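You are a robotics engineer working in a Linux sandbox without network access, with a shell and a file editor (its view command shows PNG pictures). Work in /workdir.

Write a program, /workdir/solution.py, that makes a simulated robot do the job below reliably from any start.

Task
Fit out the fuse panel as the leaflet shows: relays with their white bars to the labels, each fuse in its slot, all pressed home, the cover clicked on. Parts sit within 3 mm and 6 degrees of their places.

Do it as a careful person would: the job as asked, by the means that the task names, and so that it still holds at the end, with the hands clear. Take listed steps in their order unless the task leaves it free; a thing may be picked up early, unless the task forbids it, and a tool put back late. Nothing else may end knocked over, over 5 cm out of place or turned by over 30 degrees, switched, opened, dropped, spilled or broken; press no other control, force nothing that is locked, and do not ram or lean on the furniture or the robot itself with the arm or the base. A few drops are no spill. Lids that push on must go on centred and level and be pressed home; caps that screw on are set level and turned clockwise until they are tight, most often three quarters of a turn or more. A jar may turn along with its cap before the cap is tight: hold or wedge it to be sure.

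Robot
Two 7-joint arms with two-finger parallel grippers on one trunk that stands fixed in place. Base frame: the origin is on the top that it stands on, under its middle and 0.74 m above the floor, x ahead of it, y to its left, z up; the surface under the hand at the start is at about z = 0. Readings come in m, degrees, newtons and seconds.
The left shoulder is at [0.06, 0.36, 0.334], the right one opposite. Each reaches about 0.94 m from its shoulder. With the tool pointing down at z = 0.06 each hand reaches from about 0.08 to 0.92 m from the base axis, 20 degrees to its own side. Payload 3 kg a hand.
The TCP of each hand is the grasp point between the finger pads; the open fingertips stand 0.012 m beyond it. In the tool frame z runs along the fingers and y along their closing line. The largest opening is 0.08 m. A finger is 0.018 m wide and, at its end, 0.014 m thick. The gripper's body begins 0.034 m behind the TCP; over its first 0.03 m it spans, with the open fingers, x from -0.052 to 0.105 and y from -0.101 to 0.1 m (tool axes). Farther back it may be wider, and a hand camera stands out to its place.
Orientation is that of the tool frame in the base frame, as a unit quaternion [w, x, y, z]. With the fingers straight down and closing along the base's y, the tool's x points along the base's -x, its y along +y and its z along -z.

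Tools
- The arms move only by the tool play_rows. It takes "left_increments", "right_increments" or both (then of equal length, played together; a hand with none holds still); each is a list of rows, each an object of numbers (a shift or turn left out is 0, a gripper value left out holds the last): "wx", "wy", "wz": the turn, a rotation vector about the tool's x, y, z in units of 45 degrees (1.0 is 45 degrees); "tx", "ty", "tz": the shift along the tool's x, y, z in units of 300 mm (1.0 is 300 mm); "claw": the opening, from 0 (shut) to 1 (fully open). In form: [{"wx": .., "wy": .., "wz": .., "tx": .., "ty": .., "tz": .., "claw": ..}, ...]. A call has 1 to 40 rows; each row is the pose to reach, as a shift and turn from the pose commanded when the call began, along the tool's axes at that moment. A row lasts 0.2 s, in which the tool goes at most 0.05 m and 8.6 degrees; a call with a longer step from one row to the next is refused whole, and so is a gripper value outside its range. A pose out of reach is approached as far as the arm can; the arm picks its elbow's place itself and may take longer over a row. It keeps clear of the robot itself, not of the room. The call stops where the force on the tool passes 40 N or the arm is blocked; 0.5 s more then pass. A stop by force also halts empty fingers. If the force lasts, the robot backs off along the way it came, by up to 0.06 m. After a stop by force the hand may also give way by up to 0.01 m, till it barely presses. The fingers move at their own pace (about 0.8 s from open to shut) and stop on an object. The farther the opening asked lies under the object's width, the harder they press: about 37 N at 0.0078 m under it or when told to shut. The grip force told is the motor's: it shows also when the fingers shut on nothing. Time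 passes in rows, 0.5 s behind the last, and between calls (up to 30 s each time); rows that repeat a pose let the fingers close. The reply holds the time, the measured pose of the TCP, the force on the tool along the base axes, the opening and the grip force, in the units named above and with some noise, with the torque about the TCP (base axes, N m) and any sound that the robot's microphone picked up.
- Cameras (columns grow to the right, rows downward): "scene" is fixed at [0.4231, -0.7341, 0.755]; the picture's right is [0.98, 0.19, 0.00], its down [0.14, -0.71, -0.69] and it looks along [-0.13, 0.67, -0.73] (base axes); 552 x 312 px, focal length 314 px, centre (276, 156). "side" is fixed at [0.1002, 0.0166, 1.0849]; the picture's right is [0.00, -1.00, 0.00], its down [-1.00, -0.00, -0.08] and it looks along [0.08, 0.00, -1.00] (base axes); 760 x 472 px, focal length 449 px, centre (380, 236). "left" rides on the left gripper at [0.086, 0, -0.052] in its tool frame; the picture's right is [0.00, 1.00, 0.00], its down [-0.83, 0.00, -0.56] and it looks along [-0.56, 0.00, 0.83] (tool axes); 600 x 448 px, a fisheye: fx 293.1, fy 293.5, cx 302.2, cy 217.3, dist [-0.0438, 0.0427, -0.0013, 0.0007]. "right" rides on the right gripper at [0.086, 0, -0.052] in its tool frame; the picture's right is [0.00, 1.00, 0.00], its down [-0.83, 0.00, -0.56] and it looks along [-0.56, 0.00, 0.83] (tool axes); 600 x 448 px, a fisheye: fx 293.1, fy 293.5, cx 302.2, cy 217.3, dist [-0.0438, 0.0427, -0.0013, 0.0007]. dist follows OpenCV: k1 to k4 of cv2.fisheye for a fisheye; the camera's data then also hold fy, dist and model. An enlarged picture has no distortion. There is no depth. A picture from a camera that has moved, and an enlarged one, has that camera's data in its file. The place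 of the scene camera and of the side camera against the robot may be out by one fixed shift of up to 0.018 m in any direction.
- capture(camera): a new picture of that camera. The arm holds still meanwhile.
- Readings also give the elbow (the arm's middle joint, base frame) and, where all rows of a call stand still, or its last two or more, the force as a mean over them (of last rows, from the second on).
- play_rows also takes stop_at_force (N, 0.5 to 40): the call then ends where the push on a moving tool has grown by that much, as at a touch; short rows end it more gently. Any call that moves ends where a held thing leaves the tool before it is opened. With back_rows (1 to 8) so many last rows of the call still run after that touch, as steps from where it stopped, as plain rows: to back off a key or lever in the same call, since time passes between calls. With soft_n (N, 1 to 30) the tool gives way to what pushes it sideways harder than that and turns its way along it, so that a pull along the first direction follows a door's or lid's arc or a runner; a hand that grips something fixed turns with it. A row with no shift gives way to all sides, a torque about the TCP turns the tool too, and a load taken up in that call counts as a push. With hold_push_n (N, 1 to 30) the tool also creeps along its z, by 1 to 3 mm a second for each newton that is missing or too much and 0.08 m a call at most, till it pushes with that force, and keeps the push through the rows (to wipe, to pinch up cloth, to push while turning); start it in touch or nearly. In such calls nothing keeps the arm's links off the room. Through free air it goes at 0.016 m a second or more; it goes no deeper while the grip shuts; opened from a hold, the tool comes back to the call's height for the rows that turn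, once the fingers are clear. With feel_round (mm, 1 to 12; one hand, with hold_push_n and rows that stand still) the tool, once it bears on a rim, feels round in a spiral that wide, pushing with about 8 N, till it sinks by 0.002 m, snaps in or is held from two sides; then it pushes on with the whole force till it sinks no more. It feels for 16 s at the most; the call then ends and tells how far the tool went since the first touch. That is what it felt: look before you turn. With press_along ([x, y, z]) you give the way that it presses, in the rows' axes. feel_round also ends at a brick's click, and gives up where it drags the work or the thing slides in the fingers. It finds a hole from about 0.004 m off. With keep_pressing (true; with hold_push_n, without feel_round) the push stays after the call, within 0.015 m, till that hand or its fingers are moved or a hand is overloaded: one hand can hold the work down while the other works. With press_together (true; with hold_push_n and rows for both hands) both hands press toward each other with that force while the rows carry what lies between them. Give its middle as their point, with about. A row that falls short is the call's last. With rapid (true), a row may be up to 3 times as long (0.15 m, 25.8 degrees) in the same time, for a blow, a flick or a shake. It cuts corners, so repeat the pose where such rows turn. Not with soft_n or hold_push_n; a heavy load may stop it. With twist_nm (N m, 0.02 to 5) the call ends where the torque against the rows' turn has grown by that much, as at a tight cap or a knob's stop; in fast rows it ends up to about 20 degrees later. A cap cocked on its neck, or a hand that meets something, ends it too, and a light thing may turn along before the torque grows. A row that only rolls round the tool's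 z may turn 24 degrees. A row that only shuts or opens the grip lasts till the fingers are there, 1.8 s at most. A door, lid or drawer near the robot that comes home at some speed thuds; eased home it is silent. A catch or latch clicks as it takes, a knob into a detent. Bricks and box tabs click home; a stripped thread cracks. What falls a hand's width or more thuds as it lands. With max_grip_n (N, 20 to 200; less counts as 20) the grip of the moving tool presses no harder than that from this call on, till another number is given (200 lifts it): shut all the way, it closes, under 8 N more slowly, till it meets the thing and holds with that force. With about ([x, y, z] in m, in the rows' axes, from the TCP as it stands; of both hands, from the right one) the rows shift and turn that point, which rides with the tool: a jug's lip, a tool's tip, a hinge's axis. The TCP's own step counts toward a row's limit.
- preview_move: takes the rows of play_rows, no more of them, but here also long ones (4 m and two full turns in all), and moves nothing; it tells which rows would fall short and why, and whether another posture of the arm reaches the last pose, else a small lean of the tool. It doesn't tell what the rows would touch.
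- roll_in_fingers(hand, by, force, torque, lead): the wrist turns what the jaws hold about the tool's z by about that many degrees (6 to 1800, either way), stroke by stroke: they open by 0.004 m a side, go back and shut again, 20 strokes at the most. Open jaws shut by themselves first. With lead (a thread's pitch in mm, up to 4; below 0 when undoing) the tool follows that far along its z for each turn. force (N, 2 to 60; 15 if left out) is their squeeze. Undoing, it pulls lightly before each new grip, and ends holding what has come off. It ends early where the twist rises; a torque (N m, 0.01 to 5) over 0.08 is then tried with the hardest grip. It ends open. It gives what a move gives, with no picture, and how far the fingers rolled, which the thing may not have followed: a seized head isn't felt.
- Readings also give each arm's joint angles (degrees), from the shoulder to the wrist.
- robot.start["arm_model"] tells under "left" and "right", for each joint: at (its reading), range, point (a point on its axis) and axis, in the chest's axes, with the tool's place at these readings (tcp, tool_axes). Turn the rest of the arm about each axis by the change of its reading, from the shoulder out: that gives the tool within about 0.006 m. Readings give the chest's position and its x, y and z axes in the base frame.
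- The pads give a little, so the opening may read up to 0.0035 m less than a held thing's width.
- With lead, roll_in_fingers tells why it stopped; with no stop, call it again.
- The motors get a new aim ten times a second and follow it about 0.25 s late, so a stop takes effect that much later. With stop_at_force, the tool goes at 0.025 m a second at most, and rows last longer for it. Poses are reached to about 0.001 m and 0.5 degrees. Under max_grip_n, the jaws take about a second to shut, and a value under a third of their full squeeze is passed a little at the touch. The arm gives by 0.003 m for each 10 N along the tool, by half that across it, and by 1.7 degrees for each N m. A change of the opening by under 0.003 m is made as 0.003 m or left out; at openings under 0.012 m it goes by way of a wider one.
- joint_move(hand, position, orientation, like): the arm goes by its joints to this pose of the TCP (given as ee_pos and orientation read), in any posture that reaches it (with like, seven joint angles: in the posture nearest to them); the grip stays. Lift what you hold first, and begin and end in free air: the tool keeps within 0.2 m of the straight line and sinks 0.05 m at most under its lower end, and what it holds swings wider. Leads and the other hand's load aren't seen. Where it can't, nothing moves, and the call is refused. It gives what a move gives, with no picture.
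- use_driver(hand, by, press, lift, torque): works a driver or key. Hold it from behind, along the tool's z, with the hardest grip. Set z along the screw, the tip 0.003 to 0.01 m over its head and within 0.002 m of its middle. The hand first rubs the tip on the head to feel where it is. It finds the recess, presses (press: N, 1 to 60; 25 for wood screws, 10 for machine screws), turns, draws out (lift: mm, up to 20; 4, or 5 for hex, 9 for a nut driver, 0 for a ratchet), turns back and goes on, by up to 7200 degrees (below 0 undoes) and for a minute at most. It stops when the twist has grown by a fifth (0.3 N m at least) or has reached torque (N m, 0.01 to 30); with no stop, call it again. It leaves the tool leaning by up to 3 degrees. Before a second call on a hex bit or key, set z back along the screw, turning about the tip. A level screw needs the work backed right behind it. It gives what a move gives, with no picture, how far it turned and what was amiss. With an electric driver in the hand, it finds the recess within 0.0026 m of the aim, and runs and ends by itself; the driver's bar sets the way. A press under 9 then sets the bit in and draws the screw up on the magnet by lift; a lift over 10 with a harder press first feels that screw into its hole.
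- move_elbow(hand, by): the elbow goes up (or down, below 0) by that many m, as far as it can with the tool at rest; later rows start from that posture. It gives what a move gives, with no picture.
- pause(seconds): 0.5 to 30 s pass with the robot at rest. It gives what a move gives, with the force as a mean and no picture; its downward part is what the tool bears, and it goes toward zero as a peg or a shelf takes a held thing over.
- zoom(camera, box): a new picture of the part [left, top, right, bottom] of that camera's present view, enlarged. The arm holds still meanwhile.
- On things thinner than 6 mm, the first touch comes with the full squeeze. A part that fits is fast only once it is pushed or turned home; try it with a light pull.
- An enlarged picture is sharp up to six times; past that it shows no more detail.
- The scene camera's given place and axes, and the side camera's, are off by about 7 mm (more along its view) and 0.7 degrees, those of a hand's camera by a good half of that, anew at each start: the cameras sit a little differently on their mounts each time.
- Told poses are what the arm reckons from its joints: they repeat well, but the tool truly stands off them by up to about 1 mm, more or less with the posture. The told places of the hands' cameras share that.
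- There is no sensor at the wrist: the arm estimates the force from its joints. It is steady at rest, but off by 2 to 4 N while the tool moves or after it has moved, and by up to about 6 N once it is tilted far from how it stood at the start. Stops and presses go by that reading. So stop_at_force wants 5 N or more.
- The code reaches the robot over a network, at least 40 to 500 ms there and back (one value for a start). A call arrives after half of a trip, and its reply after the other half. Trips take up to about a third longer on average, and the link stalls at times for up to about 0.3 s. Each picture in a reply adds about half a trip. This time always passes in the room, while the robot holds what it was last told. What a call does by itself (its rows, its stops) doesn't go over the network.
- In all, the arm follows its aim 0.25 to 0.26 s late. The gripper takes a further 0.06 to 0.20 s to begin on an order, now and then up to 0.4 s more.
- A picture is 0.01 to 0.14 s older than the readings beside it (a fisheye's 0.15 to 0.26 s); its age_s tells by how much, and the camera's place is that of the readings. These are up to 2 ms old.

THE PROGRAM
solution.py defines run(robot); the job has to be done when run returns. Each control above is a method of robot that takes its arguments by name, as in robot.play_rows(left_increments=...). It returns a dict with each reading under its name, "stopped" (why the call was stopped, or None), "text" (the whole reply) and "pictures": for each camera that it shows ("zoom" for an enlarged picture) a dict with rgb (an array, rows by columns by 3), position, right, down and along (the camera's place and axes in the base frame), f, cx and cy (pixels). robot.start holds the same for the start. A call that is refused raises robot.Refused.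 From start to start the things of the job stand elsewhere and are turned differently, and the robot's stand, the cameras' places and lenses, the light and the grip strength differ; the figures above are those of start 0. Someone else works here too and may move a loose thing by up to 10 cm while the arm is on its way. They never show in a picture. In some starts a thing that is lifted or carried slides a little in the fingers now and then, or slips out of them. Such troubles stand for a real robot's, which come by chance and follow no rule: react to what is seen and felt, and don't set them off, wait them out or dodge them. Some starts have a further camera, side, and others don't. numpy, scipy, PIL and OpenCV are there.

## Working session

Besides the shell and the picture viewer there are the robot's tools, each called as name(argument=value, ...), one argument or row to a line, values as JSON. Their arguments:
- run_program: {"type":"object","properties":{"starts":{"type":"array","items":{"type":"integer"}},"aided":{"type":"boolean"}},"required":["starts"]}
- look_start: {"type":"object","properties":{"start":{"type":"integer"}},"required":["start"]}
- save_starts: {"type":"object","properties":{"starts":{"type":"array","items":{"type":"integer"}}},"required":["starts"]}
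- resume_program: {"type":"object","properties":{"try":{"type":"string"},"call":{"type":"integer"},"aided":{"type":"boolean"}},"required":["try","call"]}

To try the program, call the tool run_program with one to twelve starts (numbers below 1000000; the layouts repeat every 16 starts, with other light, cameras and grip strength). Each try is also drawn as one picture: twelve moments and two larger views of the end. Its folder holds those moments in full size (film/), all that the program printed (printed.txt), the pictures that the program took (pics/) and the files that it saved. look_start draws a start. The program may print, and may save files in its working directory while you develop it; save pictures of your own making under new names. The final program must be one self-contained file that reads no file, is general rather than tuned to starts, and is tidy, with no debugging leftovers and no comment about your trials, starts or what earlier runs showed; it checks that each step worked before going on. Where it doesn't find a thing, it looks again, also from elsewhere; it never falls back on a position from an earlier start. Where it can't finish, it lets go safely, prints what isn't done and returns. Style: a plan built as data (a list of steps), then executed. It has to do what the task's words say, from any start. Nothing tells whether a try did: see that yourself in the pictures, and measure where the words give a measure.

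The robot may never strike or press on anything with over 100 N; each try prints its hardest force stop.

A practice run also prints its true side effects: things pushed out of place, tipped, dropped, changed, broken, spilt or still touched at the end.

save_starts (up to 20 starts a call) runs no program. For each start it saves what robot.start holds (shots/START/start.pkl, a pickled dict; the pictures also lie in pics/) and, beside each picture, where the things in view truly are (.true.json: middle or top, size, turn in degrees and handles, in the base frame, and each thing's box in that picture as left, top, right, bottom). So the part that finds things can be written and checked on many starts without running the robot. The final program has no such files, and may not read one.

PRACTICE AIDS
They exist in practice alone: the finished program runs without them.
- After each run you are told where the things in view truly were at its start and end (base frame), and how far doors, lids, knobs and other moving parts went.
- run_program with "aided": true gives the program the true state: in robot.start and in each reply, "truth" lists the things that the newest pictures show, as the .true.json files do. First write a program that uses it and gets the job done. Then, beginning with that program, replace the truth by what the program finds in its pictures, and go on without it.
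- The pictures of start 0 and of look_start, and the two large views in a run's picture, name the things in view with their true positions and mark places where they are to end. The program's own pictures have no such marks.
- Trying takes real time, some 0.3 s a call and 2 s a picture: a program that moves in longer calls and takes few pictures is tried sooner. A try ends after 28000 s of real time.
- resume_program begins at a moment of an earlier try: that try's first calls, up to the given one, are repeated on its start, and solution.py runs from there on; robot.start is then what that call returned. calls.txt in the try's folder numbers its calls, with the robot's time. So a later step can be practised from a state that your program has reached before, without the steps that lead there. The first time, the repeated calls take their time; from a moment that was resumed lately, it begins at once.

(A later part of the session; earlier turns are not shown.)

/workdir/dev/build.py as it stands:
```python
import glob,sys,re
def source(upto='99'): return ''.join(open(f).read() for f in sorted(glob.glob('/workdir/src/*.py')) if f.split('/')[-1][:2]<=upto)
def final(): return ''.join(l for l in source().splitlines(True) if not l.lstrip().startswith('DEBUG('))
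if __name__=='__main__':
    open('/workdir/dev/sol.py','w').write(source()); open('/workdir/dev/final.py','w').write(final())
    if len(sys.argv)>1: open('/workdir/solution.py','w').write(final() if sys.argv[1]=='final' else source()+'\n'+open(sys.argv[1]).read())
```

View /workdir/runs/044_start412/film.png

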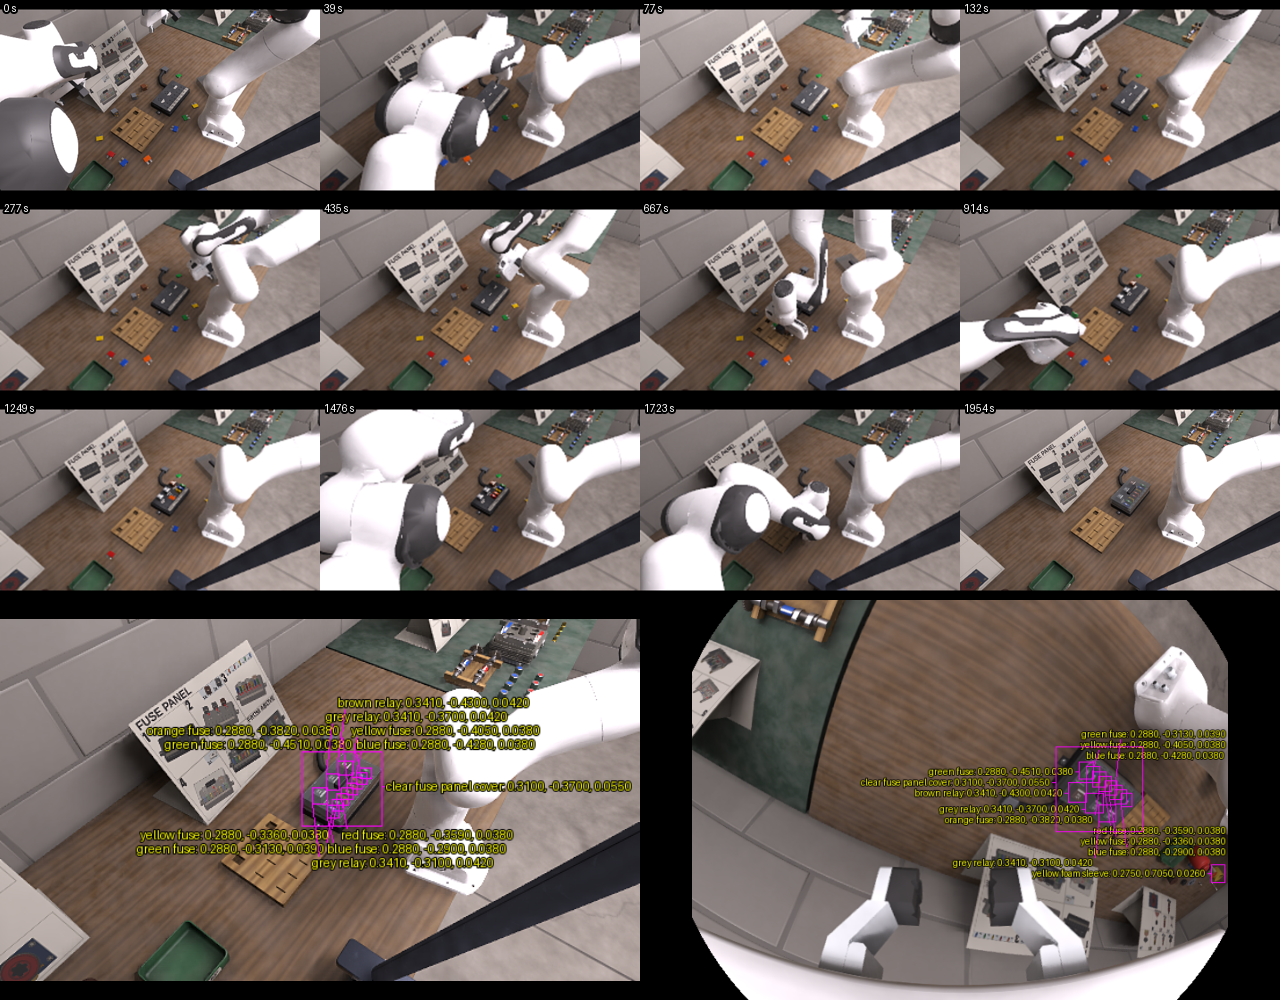

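run_program(
  starts=[411,413,414,415,5018,5020,5021,5025,5029,5031,5032,5034],
)

```text
start 411: the program ran to its end; ended at 1273 s after 699 calls; force stops 0; side effects: none; picture: runs/045_start411/film.png
truly, at the start (base frame, m): blue fuse middle [0.182, -0.245, 0.004], turned 150.0 degrees; green fuse middle [0.448, -0.175, 0.004], turned -77.0 degrees; yellow fuse middle [0.226, 0.129, 0.004], turned 111.0 degrees; red fuse middle [0.196, -0.135, 0.004], turned -7.0 degrees; orange fuse middle [0.498, -0.075, 0.004], turned -159.0 degrees; yellow fuse middle [0.3, 0.148, 0.004], turned -48.0 degrees; blue fuse middle [0.058, -0.116, 0.004], turned 169.0 degrees; green fuse middle [0.387, 0.114, 0.004], turned 136.0 degrees; grey relay middle [0.165, 0.123, 0.014], turned 157.0 degrees; grey relay middle [0.2, 0.063, 0.014], turned 53.0 degrees; brown relay middle [0.49, -0.249, 0.014], turned -134.0 degrees; clear fuse panel cover middle [0.347, -0.486, 0.03], turned -17.0 degrees; fuse panel leaflet middle [0.651, -0.177, 0.133], turned -95.0 degrees; wooden fuse holder middle [0.335, -0.02, 0.009], turned -90.0 degrees
truly, at the end (base frame, m): blue fuse middle [0.288, -0.327, 0.039], turned -90.0 degrees; green fuse middle [0.288, -0.212, 0.038], turned -90.0 degrees; yellow fuse middle [0.288, -0.304, 0.039], turned -90.0 degrees; red fuse middle [0.288, -0.258, 0.038], turned -90.0 degrees; orange fuse middle [0.288, -0.281, 0.038], turned -90.0 degrees; yellow fuse middle [0.288, -0.236, 0.039], turned -90.0 degrees; blue fuse middle [0.288, -0.189, 0.039], turned -90.0 degrees; green fuse middle [0.288, -0.351, 0.038], turned -90.0 degrees; grey relay middle [0.341, -0.21, 0.042], turned -90.0 degrees; grey relay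 middle [0.341, -0.27, 0.042], turned -90.0 degrees; brown relay middle [0.341, -0.33, 0.042], turned -90.0 degrees; clear fuse panel cover middle [0.31, -0.27, 0.055], turned 90.0 degrees; yellow foam sleeve middle [0.275, 0.805, 0.026], turned -90.0 degrees; new paper filter middle [0.285, 0.7, 0.028], turned -90.0 degrees
fit the blue fuse: the blue fuse is not in the left hand
fit the blue fuse: the blue fuse is not in the left hand
fit the blue fuse: the blue fuse is not in the left hand
The panel is fitted out and closed.

start 413: the program ran to its end; ended at 1279 s after 715 calls; force stops 0; side effects: none; picture: runs/045_start413/film.png
truly, at the start (base frame, m): blue fuse middle [0.246, -0.032, 0.004], turned -178.0 degrees; green fuse middle [0.485, 0.2, 0.004], turned 17.0 degrees; yellow fuse middle [0.116, 0.193, 0.004], turned -163.0 degrees; red fuse middle [0.468, -0.023, 0.004], turned -51.0 degrees; orange fuse middle [0.189, 0.062, 0.004], turned -86.0 degrees; yellow fuse middle [0.117, 0.025, 0.004], turned -36.0 degrees; blue fuse middle [0.175, 0.129, 0.004], turned 76.0 degrees; green fuse middle [0.44, -0.09, 0.004], turned 95.0 degrees; grey relay middle [0.154, -0.172, 0.014], turned 163.0 degrees; grey relay middle [0.473, 0.052, 0.014], turned 98.0 degrees; brown relay middle [0.171, -0.082, 0.014], turned -106.0 degrees; clear fuse panel cover middle [0.307, -0.454, 0.03], turned 133.0 degrees; fuse panel leaflet middle [0.607, -0.051, 0.133], turned -91.0 degrees; dirty paper filter middle [0.415, 0.51, 0.028], turned -90.0 degrees
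truly, at the end (base frame, m): blue fuse middle [0.288, -0.228, 0.038], turned -90.0 degrees; green fuse middle [0.288, -0.112, 0.038], turned -90.0 degrees; yellow fuse middle [0.288, -0.135, 0.038], turned -90.0 degrees; red fuse middle [0.288, -0.159, 0.039], turned -90.0 degrees; orange fuse middle [0.288, -0.181, 0.039], turned -90.0 degrees; yellow fuse middle [0.288, -0.205, 0.038], turned -90.0 degrees; blue fuse middle [0.288, -0.089, 0.039], turned -90.0 degrees; green fuse middle [0.288, -0.251, 0.039], turned -90.0 degrees; grey relay middle [0.341, -0.17, 0.042], turned -90.0 degrees; grey relay middle [0.341, -0.11, 0.042], turned -91.0 degrees; brown relay middle [0.341, -0.23, 0.042], turned -90.0 degrees; clear fuse panel cover middle [0.31, -0.17, 0.055], turned -90.0 degrees; new paper filter middle [0.285, 0.8, 0.028], turned -90.0 degrees
fit the blue fuse: the blue fuse is not in the right hand
The panel is fitted out and closed.

start 414: the program ran to its end; ended at 1227 s after 648 calls; force stops 0; side effects: none; picture: runs/045_start414/film.png
truly, at the start (base frame, m): blue fuse middle [0.462, -0.179, 0.004], turned 176.0 degrees; green fuse middle [0.119, -0.092, 0.004], turned 133.0 degrees; yellow fuse middle [0.193, 0.141, 0.004], turned -38.0 degrees; red fuse middle [0.476, 0.051, 0.004], turned -54.0 degrees; orange fuse middle [0.408, 0.199, 0.004], turned -129.0 degrees; yellow fuse middle [0.188, -0.008, 0.004], turned -157.0 degrees; blue fuse middle [0.462, -0.079, 0.004], turned -174.0 degrees; green fuse middle [0.189, -0.234, 0.004], turned 19.0 degrees; grey relay middle [0.457, -0.019, 0.014], turned 77.0 degrees; grey relay middle [0.113, 0.191, 0.014], turned 2.0 degrees; brown relay middle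 [0.325, 0.255, 0.014], turned -153.0 degrees; clear fuse panel cover middle [0.405, -0.478, 0.03], turned -178.0 degrees; fuse panel leaflet middle [0.619, -0.177, 0.133], turned -91.0 degrees
truly, at the end (base frame, m): blue fuse middle [0.288, -0.09, 0.038], turned -90.0 degrees; green fuse middle [0.288, -0.113, 0.039], turned -90.0 degrees; yellow fuse middle [0.288, -0.205, 0.039], turned -90.0 degrees; red fuse middle [0.288, -0.159, 0.038], turned -90.0 degrees; orange fuse middle [0.288, -0.182, 0.038], turned -90.0 degrees; yellow fuse middle [0.288, -0.136, 0.038], turned -90.0 degrees; blue fuse middle [0.288, -0.228, 0.038], turned -90.0 degrees; green fuse middle [0.288, -0.251, 0.038], turned 90.0 degrees; grey relay middle [0.341, -0.11, 0.042], turned -90.0 degrees; grey relay middle [0.341, -0.17, 0.042], turned -90.0 degrees; brown relay middle [0.341, -0.23, 0.042], turned -90.0 degrees; clear fuse panel cover middle [0.31, -0.17, 0.055], turned -90.0 degrees; new paper filter middle [0.285, 0.8, 0.028], turned -90.0 degrees
fit the grey relay: the fingers were stopped short of the grey relay
fit the grey relay: the grey relay isn't where it was
The panel is fitted out and closed.

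start 415: the program ran to its end; ended at 1572 s after 682 calls; force stops 0; side effects: none; picture: runs/045_start415/film.png
truly, at the start (base frame, m): blue fuse middle [0.53, 0.099, 0.004], turned -84.0 degrees; green fuse middle [0.401, -0.185, 0.004], turned 155.0 degrees; yellow fuse middle [0.196, 0.189, 0.004], turned 42.0 degrees; red fuse middle [0.204, -0.283, 0.004], turned 124.0 degrees; orange fuse middle [0.475, 0.157, 0.004], turned -3.0 degrees; yellow fuse middle [0.215, -0.099, 0.004], turned -61.0 degrees; blue fuse middle [0.435, -0.114, 0.004], turned 176.0 degrees; green fuse middle [0.319, -0.335, 0.004], turned 45.0 degrees; grey relay middle [0.384, -0.043, 0.014], turned -75.0 degrees; grey relay middle [0.2, -0.006, 0.014], turned 113.0 degrees; brown relay middle [0.405, 0.191, 0.014], turned 174.0 degrees; clear fuse panel cover middle [0.218, -0.534, 0.03], turned 22.0 degrees; fuse panel leaflet middle [0.664, -0.139, 0.133], turned -91.0 degrees; wooden fuse holder middle [0.335, 0.08, 0.009], turned -90.0 degrees
truly, at the end (base frame, m): blue fuse middle [0.288, -0.09, 0.038], turned -90.0 degrees; green fuse middle [0.288, -0.113, 0.038], turned -90.0 degrees; yellow fuse middle [0.288, -0.205, 0.039], turned -90.0 degrees; red fuse middle [0.288, -0.159, 0.038], turned -90.0 degrees; orange fuse middle [0.288, -0.182, 0.038], turned -90.0 degrees; yellow fuse middle [0.288, -0.136, 0.038], turned -90.0 degrees; blue fuse middle [0.288, -0.228, 0.039], turned -90.0 degrees; green fuse middle [0.288, -0.251, 0.039], turned -90.0 degrees; grey relay middle [0.341, -0.17, 0.042], turned -90.0 degrees; grey relay middle [0.341, -0.11, 0.042], turned -90.0 degrees; brown relay middle [0.341, -0.23, 0.042],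 turned -90.0 degrees; clear fuse panel cover middle [0.31, -0.17, 0.055], turned 90.0 degrees; new paper filter middle [0.285, 0.8, 0.028], turned -90.0 degrees
fit the blue fuse: the blue fuse is not in the right hand
The panel is fitted out and closed.

start 5018: the program ran to its end; ended at 1295 s after 776 calls; force stops 1, the hardest at 40 N; side effects: none; picture: runs/045_start5018/film.png
truly, at the start (base frame, m): blue fuse middle [0.105, -0.169, 0.004], turned 81.0 degrees; green fuse middle [0.347, 0.116, 0.004], turned -177.0 degrees; yellow fuse middle [0.182, -0.187, 0.004], turned 128.0 degrees; red fuse middle [0.092, 0.102, 0.004], turned -156.0 degrees; orange fuse middle [0.525, 0.091, 0.004], turned 114.0 degrees; yellow fuse middle [0.43, -0.171, 0.004], turned -34.0 degrees; blue fuse middle [0.141, -0.107, 0.004], turned -57.0 degrees; green fuse middle [0.451, -0.328, 0.004], turned 5.0 degrees; grey relay middle [0.08, -0.226, 0.014], turned -41.0 degrees; grey relay middle [0.449, 0.0, 0.014], turned 107.0 degrees; brown relay middle [0.399, 0.013, 0.014], turned -96.0 degrees; clear fuse panel cover middle [0.203, -0.605, 0.03], turned -58.0 degrees; fuse panel leaflet middle [0.605, -0.194, 0.133], turned -96.0 degrees; wooden fuse holder middle [0.285, -0.02, 0.009], turned -90.0 degrees
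truly, at the end (base frame, m): blue fuse middle [0.238, -0.328, 0.038], turned 90.0 degrees; green fuse middle [0.238, -0.213, 0.038], turned -90.0 degrees; yellow fuse middle [0.238, -0.304, 0.038], turned -90.0 degrees; red fuse middle [0.238, -0.258, 0.038], turned -90.0 degrees; orange fuse middle [0.238, -0.282, 0.038], turned 90.0 degrees; yellow fuse middle [0.238, -0.236, 0.038], turned -90.0 degrees; blue fuse middle [0.238, -0.19, 0.039], turned -90.0 degrees; green fuse middle [0.238, -0.35, 0.038], turned 90.0 degrees; grey relay middle [0.291, -0.21, 0.042], turned -90.0 degrees; grey relay middle [0.291, -0.27, 0.042], turned -90.0 degrees; brown relay middle [0.291, -0.33, 0.042], turned -90.0 degrees; clear fuse panel cover middle [0.26, -0.27, 0.055], turned 90.0 degrees; new paper filter middle [0.235, 0.7, 0.028], turned -90.0 degrees; yellow foam sleeve middle [0.225, 0.805, 0.026], turned -90.0 degrees
The panel is fitted out and closed.

start 5020: the program ran to its end; ended at 1980 s after 888 calls; force stops 0; side effects: none; picture: runs/045_start5020/film.png
truly, at the start (base frame, m): blue fuse middle [0.284, 0.042, 0.004], turned -5.0 degrees; green fuse middle [0.181, -0.311, 0.004], turned -119.0 degrees; yellow fuse middle [0.45, 0.018, 0.004], turned 138.0 degrees; red fuse middle [0.349, 0.053, 0.004], turned -85.0 degrees; orange fuse middle [0.203, -0.025, 0.004], turned 164.0 degrees; yellow fuse middle [0.183, -0.404, 0.004], turned -30.0 degrees; blue fuse middle [0.195, -0.222, 0.004], turned 12.0 degrees; green fuse middle [0.373, -0.548, 0.004], turned -23.0 degrees; grey relay middle [0.472, -0.264, 0.014], turned -121.0 degrees; grey relay middle [0.482, -0.122, 0.014], turned 168.0 degrees; brown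 relay middle [0.471, -0.348, 0.014], turned -114.0 degrees; clear fuse panel cover middle [0.142, -0.559, 0.03], turned 151.0 degrees; fuse panel leaflet middle [0.649, -0.295, 0.133], turned -85.0 degrees; dirty paper filter middle [0.415, 0.31, 0.028], turned -90.0 degrees; wooden fuse holder middle [0.335, -0.12, 0.009], turned -90.0 degrees; green scrap tray middle [0.32, 0.175, 0.018], turned -90.0 degrees
truly, at the end (base frame, m): blue fuse middle [0.288, -0.428, 0.038], turned -90.0 degrees; green fuse middle [0.288, -0.313, 0.039], turned -90.0 degrees; yellow fuse middle [0.288, -0.404, 0.038], turned -90.0 degrees; red fuse middle [0.288, -0.358, 0.039], turned -90.0 degrees; orange fuse middle [0.288, -0.382, 0.038], turned -90.0 degrees; yellow fuse middle [0.288, -0.335, 0.039], turned -90.0 degrees; blue fuse middle [0.288, -0.289, 0.038], turned -90.0 degrees; green fuse middle [0.288, -0.45, 0.038], turned -90.0 degrees; grey relay middle [0.341, -0.37, 0.042], turned -90.0 degrees; grey relay middle [0.341, -0.31, 0.042], turned -90.0 degrees; brown relay middle [0.341, -0.43, 0.042], turned -90.0 degrees; clear fuse panel cover middle [0.31, -0.37, 0.055], turned 90.0 degrees; yellow foam sleeve middle [0.275, 0.705, 0.026], turned -90.0 degrees
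fit the brown relay: no way for the right arm
fit the brown relay: no way for the right arm
fit the brown relay: no way for the right arm
fit the brown relay: no way for the right arm
fit the brown relay: no way for the left arm
fit the grey relay: the grey relay is not in the right hand
The panel is fitted out and closed.

start 5021: the program ran to its end; ended at 1215 s after 654 calls; force stops 0; side effects: none; picture: runs/045_start5021/film.png
truly, at the start (base frame, m): blue fuse middle [0.246, -0.032, 0.004], turned -178.0 degrees; green fuse middle [0.485, 0.2, 0.004], turned 17.0 degrees; yellow fuse middle [0.116, 0.193, 0.004], turned -163.0 degrees; red fuse middle [0.468, -0.024, 0.004], turned -51.0 degrees; orange fuse middle [0.189, 0.062, 0.004], turned -86.0 degrees; yellow fuse middle [0.117, 0.025, 0.004], turned -36.0 degrees; blue fuse middle [0.175, 0.129, 0.004], turned 76.0 degrees; green fuse middle [0.44, -0.09, 0.004], turned 95.0 degrees; grey relay middle [0.154, -0.172, 0.014], turned 163.0 degrees; grey relay middle [0.473, 0.052, 0.014], turned 98.0 degrees; brown relay middle [0.171, -0.082, 0.014], turned -106.0 degrees; clear fuse panel cover middle [0.307, -0.454, 0.03], turned 133.0 degrees; fuse panel leaflet middle [0.607, -0.051, 0.133], turned -91.0 degrees; dirty paper filter middle [0.415, 0.51, 0.028], turned -90.0 degrees; green scrap tray middle [0.32, 0.375, 0.018], turned -90.0 degrees
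truly, at the end (base frame, m): blue fuse middle [0.288, -0.09, 0.038], turned -90.0 degrees; green fuse middle [0.288, -0.113, 0.039], turned -90.0 degrees; yellow fuse middle [0.288, -0.136, 0.038], turned -90.0 degrees; red fuse middle [0.288, -0.159, 0.039], turned -90.0 degrees; orange fuse middle [0.288, -0.182, 0.038], turned -90.0 degrees; yellow fuse middle [0.288, -0.205, 0.039], turned -90.0 degrees; blue fuse middle [0.288, -0.228, 0.038], turned -90.0 degrees; green fuse middle [0.288, -0.251, 0.039], turned -90.0 degrees; grey relay middle [0.341, -0.17, 0.042], turned -90.0 degrees; grey relay middle [0.341, -0.11, 0.042], turned -90.0 degrees; brown relay middle [0.341, -0.23, 0.042], turned -90.0 degrees; clear fuse panel cover middle [0.31, -0.17, 0.055], turned -90.0 degrees; new paper filter middle [0.285, 0.8, 0.028], turned -90.0 degrees
fit the grey relay: the grey relay isn't seen where it was left
The panel is fitted out and closed.

start 5025: the program ran to its end; ended at 1478 s after 746 calls; force stops 0; side effects: none; picture: runs/045_start5025/film.png
truly, at the start (base frame, m): blue fuse middle [0.479, 0.039, 0.004], turned -153.0 degrees; green fuse middle [0.301, 0.327, 0.004], turned 46.0 degrees; yellow fuse middle [0.385, 0.071, 0.004], turned -151.0 degrees; red fuse middle [0.402, 0.341, 0.004], turned -168.0 degrees; orange fuse middle [0.05, 0.192, 0.004], turned -7.0 degrees; yellow fuse middle [0.503, 0.148, 0.004], turned 20.0 degrees; blue fuse middle [0.402, 0.018, 0.004], turned 101.0 degrees; green fuse middle [0.498, 0.278, 0.004], turned 19.0 degrees; grey relay middle [0.429, -0.035, 0.014], turned 173.0 degrees; grey relay middle [0.423, -0.196, 0.014], turned -70.0 degrees; brown relay middle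 [0.097, 0.026, 0.014], turned 13.0 degrees; clear fuse panel cover middle [0.238, -0.318, 0.03], turned -52.0 degrees; fuse panel leaflet middle [0.644, 0.056, 0.133], turned -90.0 degrees; wooden fuse holder middle [0.335, 0.18, 0.009], turned -90.0 degrees; green scrap tray middle [0.32, 0.475, 0.018], turned -90.0 degrees
truly, at the end (base frame, m): blue fuse middle [0.288, -0.128, 0.038], turned -90.0 degrees; green fuse middle [0.288, -0.15, 0.039], turned -90.0 degrees; yellow fuse middle [0.288, -0.035, 0.038], turned -90.0 degrees; red fuse middle [0.288, -0.058, 0.039], turned 90.0 degrees; orange fuse middle [0.288, -0.081, 0.038], turned -90.0 degrees; yellow fuse middle [0.288, -0.104, 0.038], turned -90.0 degrees; blue fuse middle [0.288, 0.011, 0.038], turned -90.0 degrees; green fuse middle [0.288, -0.012, 0.038], turned -90.0 degrees; grey relay middle [0.341, -0.01, 0.042], turned -90.0 degrees; grey relay middle [0.341, -0.07, 0.042], turned -90.0 degrees; brown relay middle [0.342, -0.13, 0.042], turned -90.0 degrees; clear fuse panel cover middle [0.31, -0.07, 0.055], turned 90.0 degrees; red filter cover middle [0.28, 0.62, 0.052], turned -90.0 degrees; blue-band camshaft middle [0.276, -0.858, 0.031], turned -90.0 degrees; red-band camshaft middle [0.204, -0.858, 0.031], turned -90.0 degrees
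fit the brown relay: the brown relay is not in the right hand
fit the grey relay: the grey relay is not in the right hand
fit the grey relay: the grey relay is not in the left hand
fit the grey relay: the right hand can't make out the relay
fit the grey relay: the right hand can't make out the relay
fit the green fuse: the green fuse isn't where it was
fit the red fuse: the red fuse isn't where it was
The panel is fitted out and closed.

start 5029: the program ran to its end; ended at 1326 s after 657 calls; force stops 1, the hardest at 40 N; side effects: none; picture: runs/045_start5029/film.png
truly, at the start (base frame, m): blue fuse middle [0.353, 0.003, 0.004], turned -88.0 degrees; green fuse middle [0.089, 0.101, 0.004], turned -24.0 degrees; yellow fuse middle [0.213, 0.253, 0.004], turned -179.0 degrees; red fuse middle [0.397, -0.086, 0.004], turned -102.0 degrees; orange fuse middle [0.49, -0.129, 0.004], turned 6.0 degrees; yellow fuse middle [0.165, -0.151, 0.004], turned 168.0 degrees; blue fuse middle [0.49, 0.048, 0.004], turned 104.0 degrees; green fuse middle [0.488, 0.123, 0.004], turned -101.0 degrees; grey relay middle [0.402, -0.015, 0.014], turned -89.0 degrees; grey relay middle [0.177, -0.094, 0.014], turned -8.0 degrees; brown relay middle [0.173, -0.004, 0.014], turned 118.0 degrees; clear fuse panel cover middle [0.279, -0.355, 0.03], turned 2.0 degrees; fuse panel leaflet middle [0.652, -0.152, 0.133], turned -82.0 degrees; wooden fuse holder middle [0.335, 0.13, 0.009], turned -90.0 degrees
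truly, at the end (base frame, m): blue fuse middle [0.288, -0.178, 0.038], turned -90.0 degrees; green fuse middle [0.288, -0.201, 0.038], turned -90.0 degrees; yellow fuse middle [0.288, -0.155, 0.038], turned -90.0 degrees; red fuse middle [0.288, -0.109, 0.038], turned -90.0 degrees; orange fuse middle [0.288, -0.132, 0.038], turned -90.0 degrees; yellow fuse middle [0.288, -0.086, 0.039], turned 90.0 degrees; blue fuse middle [0.288, -0.04, 0.038], turned -90.0 degrees; green fuse middle [0.288, -0.063, 0.038], turned -90.0 degrees; grey relay middle [0.341, -0.06, 0.042], turned -90.0 degrees; grey relay middle [0.341, -0.12, 0.042], turned -90.0 degrees; brown relay middle [0.341, -0.181, 0.043], turned -90.0 degrees; clear fuse panel cover middle [0.31, -0.12, 0.055], turned 90.0 degrees; red filter cover middle [0.28, 0.57, 0.052], turned -90.0 degrees; new paper filter middle [0.285, 0.85, 0.028], turned -90.0 degrees
fit the green fuse: the green fuse is not in the right hand
The panel is fitted out and closed.

start 5031: the program ran to its end; ended at 1343 s after 703 calls; force stops 0; side effects: none; picture: runs/045_start5031/film.png
truly, at the start (base frame, m): blue fuse middle [0.426, -0.159, 0.004], turned 169.0 degrees; green fuse middle [0.503, 0.157, 0.004], turned -71.0 degrees; yellow fuse middle [0.185, 0.129, 0.004], turned 117.0 degrees; red fuse middle [0.176, -0.141, 0.004], turned 13.0 degrees; orange fuse middle [0.342, 0.254, 0.004], turned 173.0 degrees; yellow fuse middle [0.31, 0.194, 0.004], turned -7.0 degrees; blue fuse middle [0.224, -0.06, 0.004], turned -138.0 degrees; green fuse middle [0.467, -0.036, 0.004], turned 69.0 degrees; grey relay middle [0.492, 0.048, 0.014], turned 100.0 degrees; grey relay middle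 [0.572, 0.137, 0.014], turned 45.0 degrees; brown relay middle [0.088, 0.089, 0.014], turned -44.0 degrees; clear fuse panel cover middle [0.306, -0.491, 0.03], turned -93.0 degrees; fuse panel leaflet middle [0.64, -0.147, 0.133], turned -88.0 degrees; wooden fuse holder middle [0.335, 0.08, 0.009], turned -90.0 degrees
truly, at the end (base frame, m): blue fuse middle [0.288, -0.09, 0.039], turned -90.0 degrees; green fuse middle [0.288, -0.25, 0.038], turned -90.0 degrees; yellow fuse middle [0.288, -0.205, 0.038], turned -90.0 degrees; red fuse middle [0.288, -0.159, 0.039], turned -90.0 degrees; orange fuse middle [0.288, -0.182, 0.038], turned -90.0 degrees; yellow fuse middle [0.288, -0.136, 0.038], turned -90.0 degrees; blue fuse middle [0.288, -0.228, 0.038], turned -90.0 degrees; green fuse middle [0.288, -0.113, 0.038], turned -90.0 degrees; grey relay middle [0.341, -0.11, 0.042], turned -90.0 degrees; grey relay middle [0.341, -0.17, 0.042], turned -90.0 degrees; brown relay middle [0.341, -0.23, 0.042], turned -90.0 degrees; clear fuse panel cover middle [0.31, -0.17, 0.055], turned 90.0 degrees; new paper filter middle [0.285, 0.8, 0.028], turned -90.0 degrees
fit the grey relay: the grey relay is not in the left hand
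fit the grey relay: the grey relay is not in the right hand
fit the green fuse: the green fuse is not in the right hand
fit the blue fuse: the blue fuse sits badly in the right hand
fit the yellow fuse: the yellow fuse isn't where it was
The panel is fitted out and closed.

start 5032: the program ran to its end; ended at 1151 s after 676 calls; force stops 0; side effects: none; picture: runs/045_start5032/film.png
truly, at the start (base frame, m): blue fuse middle [0.381, 0.427, 0.004], turned 76.0 degrees; green fuse middle [0.262, 0.155, 0.004], turned -30.0 degrees; yellow fuse middle [0.47, 0.252, 0.004], turned -94.0 degrees; red fuse middle [0.351, -0.158, 0.004], turned -97.0 degrees; orange fuse middle [0.448, 0.053, 0.004], turned -122.0 degrees; yellow fuse middle [0.16, 0.17, 0.004], turned -148.0 degrees; blue fuse middle [0.259, 0.427, 0.004], turned 69.0 degrees; green fuse middle [0.151, -0.024, 0.004], turned 106.0 degrees; grey relay middle [0.208, 0.066, 0.014], turned 86.0 degrees; grey relay middle [0.469, 0.195, 0.014], turned -19.0 degrees; brown relay middle [0.427, 0.124, 0.014], turned -165.0 degrees; clear fuse panel cover middle [0.179, -0.175, 0.03], turned -19.0 degrees; fuse panel leaflet middle [0.647, 0.106, 0.133], turned -86.0 degrees; green scrap tray middle [0.32, 0.575, 0.018], turned -90.0 degrees; dirty paper filter middle [0.415, 0.71, 0.028], turned -90.0 degrees; wooden fuse holder middle [0.335, 0.28, 0.009], turned -90.0 degrees
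truly, at the end (base frame, m): blue fuse middle [0.288, -0.028, 0.038], turned -90.0 degrees; green fuse middle [0.288, 0.087, 0.038], turned -90.0 degrees; yellow fuse middle [0.288, 0.064, 0.039], turned 90.0 degrees; red fuse middle [0.288, 0.041, 0.038], turned -90.0 degrees; orange fuse middle [0.288, 0.018, 0.039], turned -90.0 degrees; yellow fuse middle [0.288, -0.005, 0.038], turned -90.0 degrees; blue fuse middle [0.288, 0.11, 0.038], turned -90.0 degrees; green fuse middle [0.288, -0.051, 0.038], turned -90.0 degrees; grey relay middle [0.341, 0.09, 0.042], turned -90.0 degrees; grey relay middle [0.341, 0.03, 0.042], turned -90.0 degrees; brown relay middle [0.341, -0.03, 0.042], turned -90.0 degrees; clear fuse panel cover middle [0.31, 0.03, 0.055], turned -90.0 degrees; red filter cover middle [0.28, 0.72, 0.052], turned -90.0 degrees; blue-band camshaft middle [0.276, -0.758, 0.031], turned -90.0 degrees; red-band camshaft middle [0.204, -0.758, 0.031], turned -90.0 degrees; wooden cam rest middle [0.24, -0.75, 0.016], turned -90.0 degrees
fit the blue fuse: the right hand was stopped short of the blue fuse
fit the red fuse: the red fuse is not in the left hand
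fit the red fuse: the red fuse is not in the right hand
fit the yellow fuse: the yellow fuse is not in the right hand
The panel is fitted out and closed.

start 5034: the program ran to its end; ended at 1340 s after 769 calls; force stops 0; side effects: none; picture: runs/045_start5034/film.png
truly, at the start (base frame, m): blue fuse middle [0.105, -0.169, 0.004], turned 81.0 degrees; green fuse middle [0.347, 0.116, 0.004], turned -177.0 degrees; yellow fuse middle [0.182, -0.187, 0.004], turned 128.0 degrees; red fuse middle [0.092, 0.102, 0.004], turned -156.0 degrees; orange fuse middle [0.525, 0.091, 0.004], turned 114.0 degrees; yellow fuse middle [0.43, -0.171, 0.004], turned -34.0 degrees; blue fuse middle [0.141, -0.107, 0.004], turned -57.0 degrees; green fuse middle [0.451, -0.328, 0.004], turned 5.0 degrees; grey relay middle [0.08, -0.226, 0.014], turned -41.0 degrees; grey relay middle [0.449, 0.0, 0.014], turned 107.0 degrees; brown relay middle [0.399, 0.013, 0.014], turned -96.0 degrees; clear fuse panel cover middle [0.202, -0.605, 0.03], turned -58.0 degrees; fuse panel leaflet middle [0.605, -0.194, 0.133], turned -96.0 degrees; wooden fuse holder middle [0.285, -0.02, 0.009], turned -90.0 degrees
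truly, at the end (base frame, m): blue fuse middle [0.238, -0.328, 0.038], turned 90.0 degrees; green fuse middle [0.238, -0.213, 0.039], turned -90.0 degrees; yellow fuse middle [0.238, -0.305, 0.039], turned -90.0 degrees; red fuse middle [0.238, -0.259, 0.038], turned -90.0 degrees; orange fuse middle [0.238, -0.282, 0.038], turned 90.0 degrees; yellow fuse middle [0.238, -0.236, 0.038], turned -90.0 degrees; blue fuse middle [0.238, -0.19, 0.039], turned -90.0 degrees; green fuse middle [0.238, -0.351, 0.039], turned 90.0 degrees; grey relay middle [0.291, -0.21, 0.042], turned -90.0 degrees; grey relay middle [0.291, -0.27, 0.042], turned -90.0 degrees; brown relay middle [0.291, -0.33, 0.042], turned -90.0 degrees; clear fuse panel cover middle [0.26, -0.27, 0.055], turned 90.0 degrees; new paper filter middle [0.235, 0.7, 0.028], turned -90.0 degrees; yellow foam sleeve middle [0.225, 0.805, 0.026], turned -90.0 degrees
The panel is fitted out and closed.
```

```bash
cd /workdir/runs; for s in 5018 5029; do echo == $s; grep -n -i -B4 -A3 -E "40 N|passed its limit|force on" 045_start$s/calls.txt | cut -c1-230 | head -24; done; echo; head -5 045_start5018/calls.txt | cut -c1-200; echo; echo "drops:" $(cat 04[45]_start*/printed.txt | grep -c "is not in the") "in" $(grep -l "is not in the" 04[45]_start*/printed.txt | wc -l) "of" $(ls -d 04[45]_start* | wc -l); cat 04[45]_start*/printed.txt | sed -E 's/^[^:]*: //; s/the (blue|green|yellow|red|orange|grey|brown) (fuse|relay)/PART/; s/left hand|right hand/HAND/; s/left arm|right arm/ARM/' | sort | uniq -c | sort -rn
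```

```text
== 5018
== 5029

1 1.3 s play_rows
2 2.8 s play_rows
3 3.5 s play_rows
4 4.3 s play_rows
5 6.6 s joint_move

drops: 28 in 12 of 24
     28 PART is not in the HAND
     24 The panel is fitted out and closed.
     11 no way for the ARM
      5 PART isn't where it was
      4 PART sits badly in the HAND
      2 the HAND can't make out the relay
      2 PART isn't seen where it was left
      1 the fingers were stopped short of PART
      1 the HAND was stopped short of PART
```

```bash
cd /workdir/runs && for s in 5018 5029; do awk '{$1="";$2="";$3=""; print}' 045_start$s/calls.txt | sort | uniq -c; ls 045_start$s; ls 045_start$s/pics | wc -l; done; cat ../dev/dbg.py | head -70
```

```text
      7    capture
    250    joint_move
    356    play_rows
     28    preview_move
    106    zoom
calls.txt
film
film.png
pics
printed.txt
solution.py
234
      8    capture
    214    joint_move
    320    play_rows
      8    preview_move
    107    zoom
calls.txt
film
film.png
pics
printed.txt
solution.py
238
import pickle as _pickle, time as _time, traceback as _tb, re as _re
_LOG=[]; _JOB=[None]; _T0=_time.time(); _OUT=open('log.txt','w'); _CALLS=[]; _SNAP=[]; _LIMIT=7000
class _Late(BaseException): pass
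def _fmt(x):
    if isinstance(x,np.ndarray):
        if x.shape==(6,): return '['+' '.join('%.2f'%v for v in x*np.repeat([1000,57.3],3))+']'
        if x.ndim==1: return '['+' '.join('%.2f'%v for v in (x*1000 if np.abs(x).max()<0.03 else x))+']'
    if isinstance(x,(tuple,list)): return '('+', '.join(_fmt(v) for v in x)+')'
    if isinstance(x,(float,np.floating)): return '%.4g'%x
    return str(x)
def DEBUG(tag,view,info,thing=None,pose=None,blockers=()):
    if tag=='step': _JOB[0]=thing
    J=_JOB[0]; t=J.rig.read.get('t',0) if J else 0
    _OUT.write('%6.1f c%d %s%s %s\n'%(t,len(_CALLS),'#%d '%len(_LOG) if view is not None else '',tag,_fmt(info))); _OUT.flush()
    if tag in('trouble','step'):
        sc=J.scene; P=lambda ps:[(p.kind.name,p.colour,p.pose,dict(p.setbacks),p.home) for p in ps]
        _SNAP.append(dict(info=info,call=len(_CALLS),read={k:v for k,v in J.rig.read.items() if k!='pictures'},aim=dict(J.rig.aim),fix=dict(J.rig.camera_fix),panel=sc.panel,holder=sc.holder,cover=sc.cover,
            lost_at=sc.lost_at,unreached=dict((h,list(v)) for h,v in J.rig.unreached.items()),surroundings=sc.surroundings,clutter=sc.clutter,loose=P(sc.loose),seated=P(sc.seated),hold=J.hold and (J.hold.hand,J.hold.part and P([J.hold.part])[0],J.hold.pose,J.hold.way)))
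    if view is not None:
        shape=getattr(thing,'shape',thing); im=view.rgb.copy()
        if shape is not None:
            for p in shape.outline(view,pose,blockers)[1]: cv2.circle(im,(int(round(p[0]*16)),int(round(p[1]*16))),20,(0,255,0),-1,cv2.LINE_AA,4)
        cv2.imwrite('d%03d_%s.jpg'%(len(_LOG),tag),im[...,::-1],[cv2.IMWRITE_JPEG_QUALITY,80])
        data={k:v for k,v in view.data.items() if k!='rgb'}
        _LOG.append(dict(tag=tag,data=data,png=cv2.imencode('.jpg',view.rgb,[cv2.IMWRITE_JPEG_QUALITY,97,cv2.IMWRITE_JPEG_SAMPLING_FACTOR,cv2.IMWRITE_JPEG_SAMPLING_FACTOR_444])[1],camera=view.camera,tool=view.tool,hand=view.hand,hand_boxes=view.hand_boxes,kind=getattr(thing,'name',None),pose=pose,blockers=list(blockers),info=_fmt(info)))
_call=Rig.call
def _logged(self,name,**a):
    if _time.time()-_T0>_LIMIT: raise _Late
    try: r=_call(self,name,**a)
    except Trouble as e: DEBUG('refused',None,str(e)[:300]); raise
    _CALLS.append((name,{k:v for k,v in a.items() if not k.endswith('increments')},r['text']))
    for line in r['text'].split('\n'):
        if line.startswith('heard') or 'short' in line or line.startswith('stopped') and 'as was asked' not in line: DEBUG('  '+name,None,line[:220])
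    if name=='joint_move':
        d=np.abs(np.array(r[a['hand']+'_joint angles'])-a['like']).max()
        if d>12: DEBUG('  posture',None,(a['hand'],np.round(a['like']).tolist(),r[a['hand']+'_joint angles']))
    return r
Rig.call=_logged
_ov=Scene.overviews
def _overviews(self):
    vs=_ov(self)
    for v in vs: DEBUG('overview',v,v.hand)
    return vs
Scene.overviews=_overviews
_run=run
def run(robot):
    try: _run(robot)
    except _Late: print('LATE')
    except Exception: _tb.print_exc(file=__import__('sys').stdout)
    finally:
        _pickle.dump(_LOG,open('log.pkl','wb')); _pickle.dump((_CALLS,_SNAP),open('calls.pkl','wb')); print('real',round(_time.time()-_T0))
```

```bash
cd /workdir && cp solution.py dev/solution_final_044.py && python3 dev/build.py dev/dbg.py && md5sum solution.py dev/solution_final_044.py dev/final.py
```

```text
47988ac593b35ed467b0cb964e78bd2f  solution.py
dd4bb436c6155c37a5ed6279aa1f8586  dev/solution_final_044.py
dd4bb436c6155c37a5ed6279aa1f8586  dev/final.py
```

run_program(
  starts=[5018,5029],
  aided=true,
)

```text
start 5018: the program ran to its end; ended at 1262 s after 755 calls; force stops 0; side effects: none; picture: runs/046_start5018/film.png
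truly, at the start (base frame, m): blue fuse middle [0.105, -0.169, 0.004], turned 81.0 degrees; green fuse middle [0.347, 0.116, 0.004], turned -177.0 degrees; yellow fuse middle [0.182, -0.187, 0.004], turned 128.0 degrees; red fuse middle [0.092, 0.102, 0.004], turned -156.0 degrees; orange fuse middle [0.525, 0.091, 0.004], turned 114.0 degrees; yellow fuse middle [0.43, -0.171, 0.004], turned -34.0 degrees; blue fuse middle [0.141, -0.107, 0.004], turned -57.0 degrees; green fuse middle [0.451, -0.328, 0.004], turned 5.0 degrees; grey relay middle [0.08, -0.226, 0.014], turned -41.0 degrees; grey relay middle [0.449, 0.0, 0.014], turned 107.0 degrees; brown relay middle [0.399, 0.013, 0.014], turned -96.0 degrees; clear fuse panel cover middle [0.203, -0.605, 0.03], turned -58.0 degrees; fuse panel leaflet middle [0.605, -0.194, 0.133], turned -96.0 degrees; wooden fuse holder middle [0.285, -0.02, 0.009], turned -90.0 degrees
truly, at the end (base frame, m): blue fuse middle [0.238, -0.327, 0.038], turned 90.0 degrees; green fuse middle [0.238, -0.213, 0.038], turned -90.0 degrees; yellow fuse middle [0.238, -0.305, 0.039], turned -90.0 degrees; red fuse middle [0.238, -0.258, 0.038], turned -90.0 degrees; orange fuse middle [0.238, -0.281, 0.038], turned 90.0 degrees; yellow fuse middle [0.238, -0.236, 0.038], turned -90.0 degrees; blue fuse middle [0.238, -0.19, 0.038], turned -90.0 degrees; green fuse middle [0.238, -0.351, 0.039], turned 90.0 degrees; grey relay middle [0.291, -0.21, 0.042], turned -90.0 degrees; grey relay middle [0.291, -0.27, 0.042], turned -90.0 degrees; brown relay middle [0.291, -0.33, 0.043], turned -90.0 degrees; clear fuse panel cover middle [0.26, -0.27, 0.055], turned 90.0 degrees; new paper filter middle [0.235, 0.7, 0.028], turned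 -90.0 degrees; yellow foam sleeve middle [0.225, 0.805, 0.026], turned -90.0 degrees
fit the grey relay: the grey relay isn't where it was
The panel is fitted out and closed.
real 1513

start 5029: the program ran to its end; ended at 1321 s after 657 calls; force stops 1, the hardest at 40 N; side effects: none; picture: runs/046_start5029/film.png
truly, at the start (base frame, m): blue fuse middle [0.353, 0.003, 0.004], turned -88.0 degrees; green fuse middle [0.089, 0.101, 0.004], turned -24.0 degrees; yellow fuse middle [0.213, 0.253, 0.004], turned -179.0 degrees; red fuse middle [0.397, -0.086, 0.004], turned -102.0 degrees; orange fuse middle [0.49, -0.129, 0.004], turned 6.0 degrees; yellow fuse middle [0.165, -0.151, 0.004], turned 168.0 degrees; blue fuse middle [0.49, 0.048, 0.004], turned 104.0 degrees; green fuse middle [0.488, 0.123, 0.004], turned -101.0 degrees; grey relay middle [0.402, -0.015, 0.014], turned -89.0 degrees; grey relay middle [0.177, -0.094, 0.014], turned -8.0 degrees; brown relay middle [0.173, -0.004, 0.014], turned 118.0 degrees; clear fuse panel cover middle [0.279, -0.355, 0.03], turned 2.0 degrees; fuse panel leaflet middle [0.652, -0.152, 0.133], turned -82.0 degrees; wooden fuse holder middle [0.335, 0.13, 0.009], turned -90.0 degrees
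truly, at the end (base frame, m): blue fuse middle [0.288, -0.178, 0.038], turned -90.0 degrees; green fuse middle [0.288, -0.063, 0.038], turned -90.0 degrees; yellow fuse middle [0.288, -0.155, 0.038], turned -90.0 degrees; red fuse middle [0.288, -0.109, 0.038], turned -90.0 degrees; orange fuse middle [0.288, -0.132, 0.039], turned -90.0 degrees; yellow fuse middle [0.288, -0.086, 0.039], turned 90.0 degrees; blue fuse middle [0.288, -0.04, 0.039], turned -90.0 degrees; green fuse middle [0.288, -0.201, 0.039], turned -90.0 degrees; grey relay middle [0.341, -0.06, 0.042], turned -91.0 degrees; grey relay middle [0.341, -0.12, 0.042], turned -90.0 degrees; brown relay middle [0.341, -0.18, 0.042], turned -91.0 degrees; clear fuse panel cover middle [0.31, -0.12, 0.055], turned 90.0 degrees; red filter cover middle [0.28, 0.57, 0.052], turned -90.0 degrees; new paper filter middle [0.285, 0.85, 0.028], turned -90.0 degrees
fit the orange fuse: the orange fuse is not in the right hand
The panel is fitted out and closed.
real 1524
```

```bash
cd /workdir && cp dev/solution_final_044.py solution.py && md5sum solution.py && for d in $(ls -d runs/046_start*); do echo == $d; grep -n -B7 -A5 "passed its limit" $d/log.txt | cut -c1-200; done
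```

```text
dd4bb436c6155c37a5ed6279aa1f8586  solution.py
== runs/046_start5018
== runs/046_start5029
218-1279.4 c635 picked (left, 0.0175)
219-1286.2 c639 #103 in_hand ((0.7136, 0.7084, 0.4609, 0.4801), [1.98 0.97 0.42 0.70 -0.33 -0.55])
220-1286.2 c639 #104 cover_panel (0.7306, [-0.87 0.07 0.27 -0.09 0.58 -0.11])
221-1292.1 c641 #105 in_hand ((0.7377, 0.73, 0.384, 0.3768), [2.31 0.12 0.73 -0.18 0.71 0.21])
222-1292.1 c641 #106 cover_panel (0.6775, [-1.05 -0.00 -0.01 -0.07 0.50 -0.11])
223-1300.0 c643 entry ([0.24 0.04], 0.003969, [0.80 8.80 4.70], None)
224-1302.1 c644   play_rows heard: snap
225:1302.1 c644   play_rows stopped in row 7 (left hand): the force on the tool passed its limit at 40 N (the readings are from after the stop); the commanded pose is now the measured one
226:1302.1 c644 push ([0.50 2.00 -0.30], 0.001331, 1, stopped in row 7 (left hand): the force on the tool passed its limit at 40 N (the readings are from after the stop); the commanded pose is now the
227-1316.8 c652 #107 cover ((0.8966), [0.31 -0.12 0.07], [-2.86 -1.35 -0.30 0.02 0.00 0.15])
228-1316.8 c652 step clear the hands
```

```bash
cd /workdir && md5sum solution.py runs/044_start400/solution.py runs/045_start5034/solution.py && grep -c -E "DEBUG|pickle|truth" solution.py; python3 -m py_compile solution.py && echo compiles; tail -32 solution.py
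```

```text
dd4bb436c6155c37a5ed6279aa1f8586  solution.py
dd4bb436c6155c37a5ed6279aa1f8586  runs/044_start400/solution.py
dd4bb436c6155c37a5ed6279aa1f8586  runs/045_start5034/solution.py
0
compiles

Step = namedtuple("Step", "name action arguments")
PLAN = ([Step("draw the hands back", Job.draw_back, ()),
         Step("find the things", Job.survey, ())]
        + [Step(f"fit the {colour} {kind.name}", Job.fit, (kind, colour, slot)) for kind, colour, slot in FITTINGS]
        + [Step("put the cover on", Job.close, ()),
           Step("clear the hands", Job.clear_hands, ())])
ATTEMPTS = 20


def attempt(name, action, *arguments):
    """Run an action; tells whether it worked. A fit or a search that has nothing to go on counts as trouble too."""
    try:
        action(*arguments)
    except (Trouble, ValueError) as trouble:
        print(f"{name}: {trouble}")
        return False
    return True


def run(robot):
    job = Job(robot)
    for k, step in enumerate(PLAN):
        for _ in range(ATTEMPTS):
            if attempt(step.name, step.action, job, *step.arguments):
                break
            attempt("recover", job.recover)
        else:
            attempt("let go", job.let_go_safely)
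            print("Not done:", "; ".join(left.name for left in PLAN[k:]))
            return
    print("The panel is fitted out and closed.")
```

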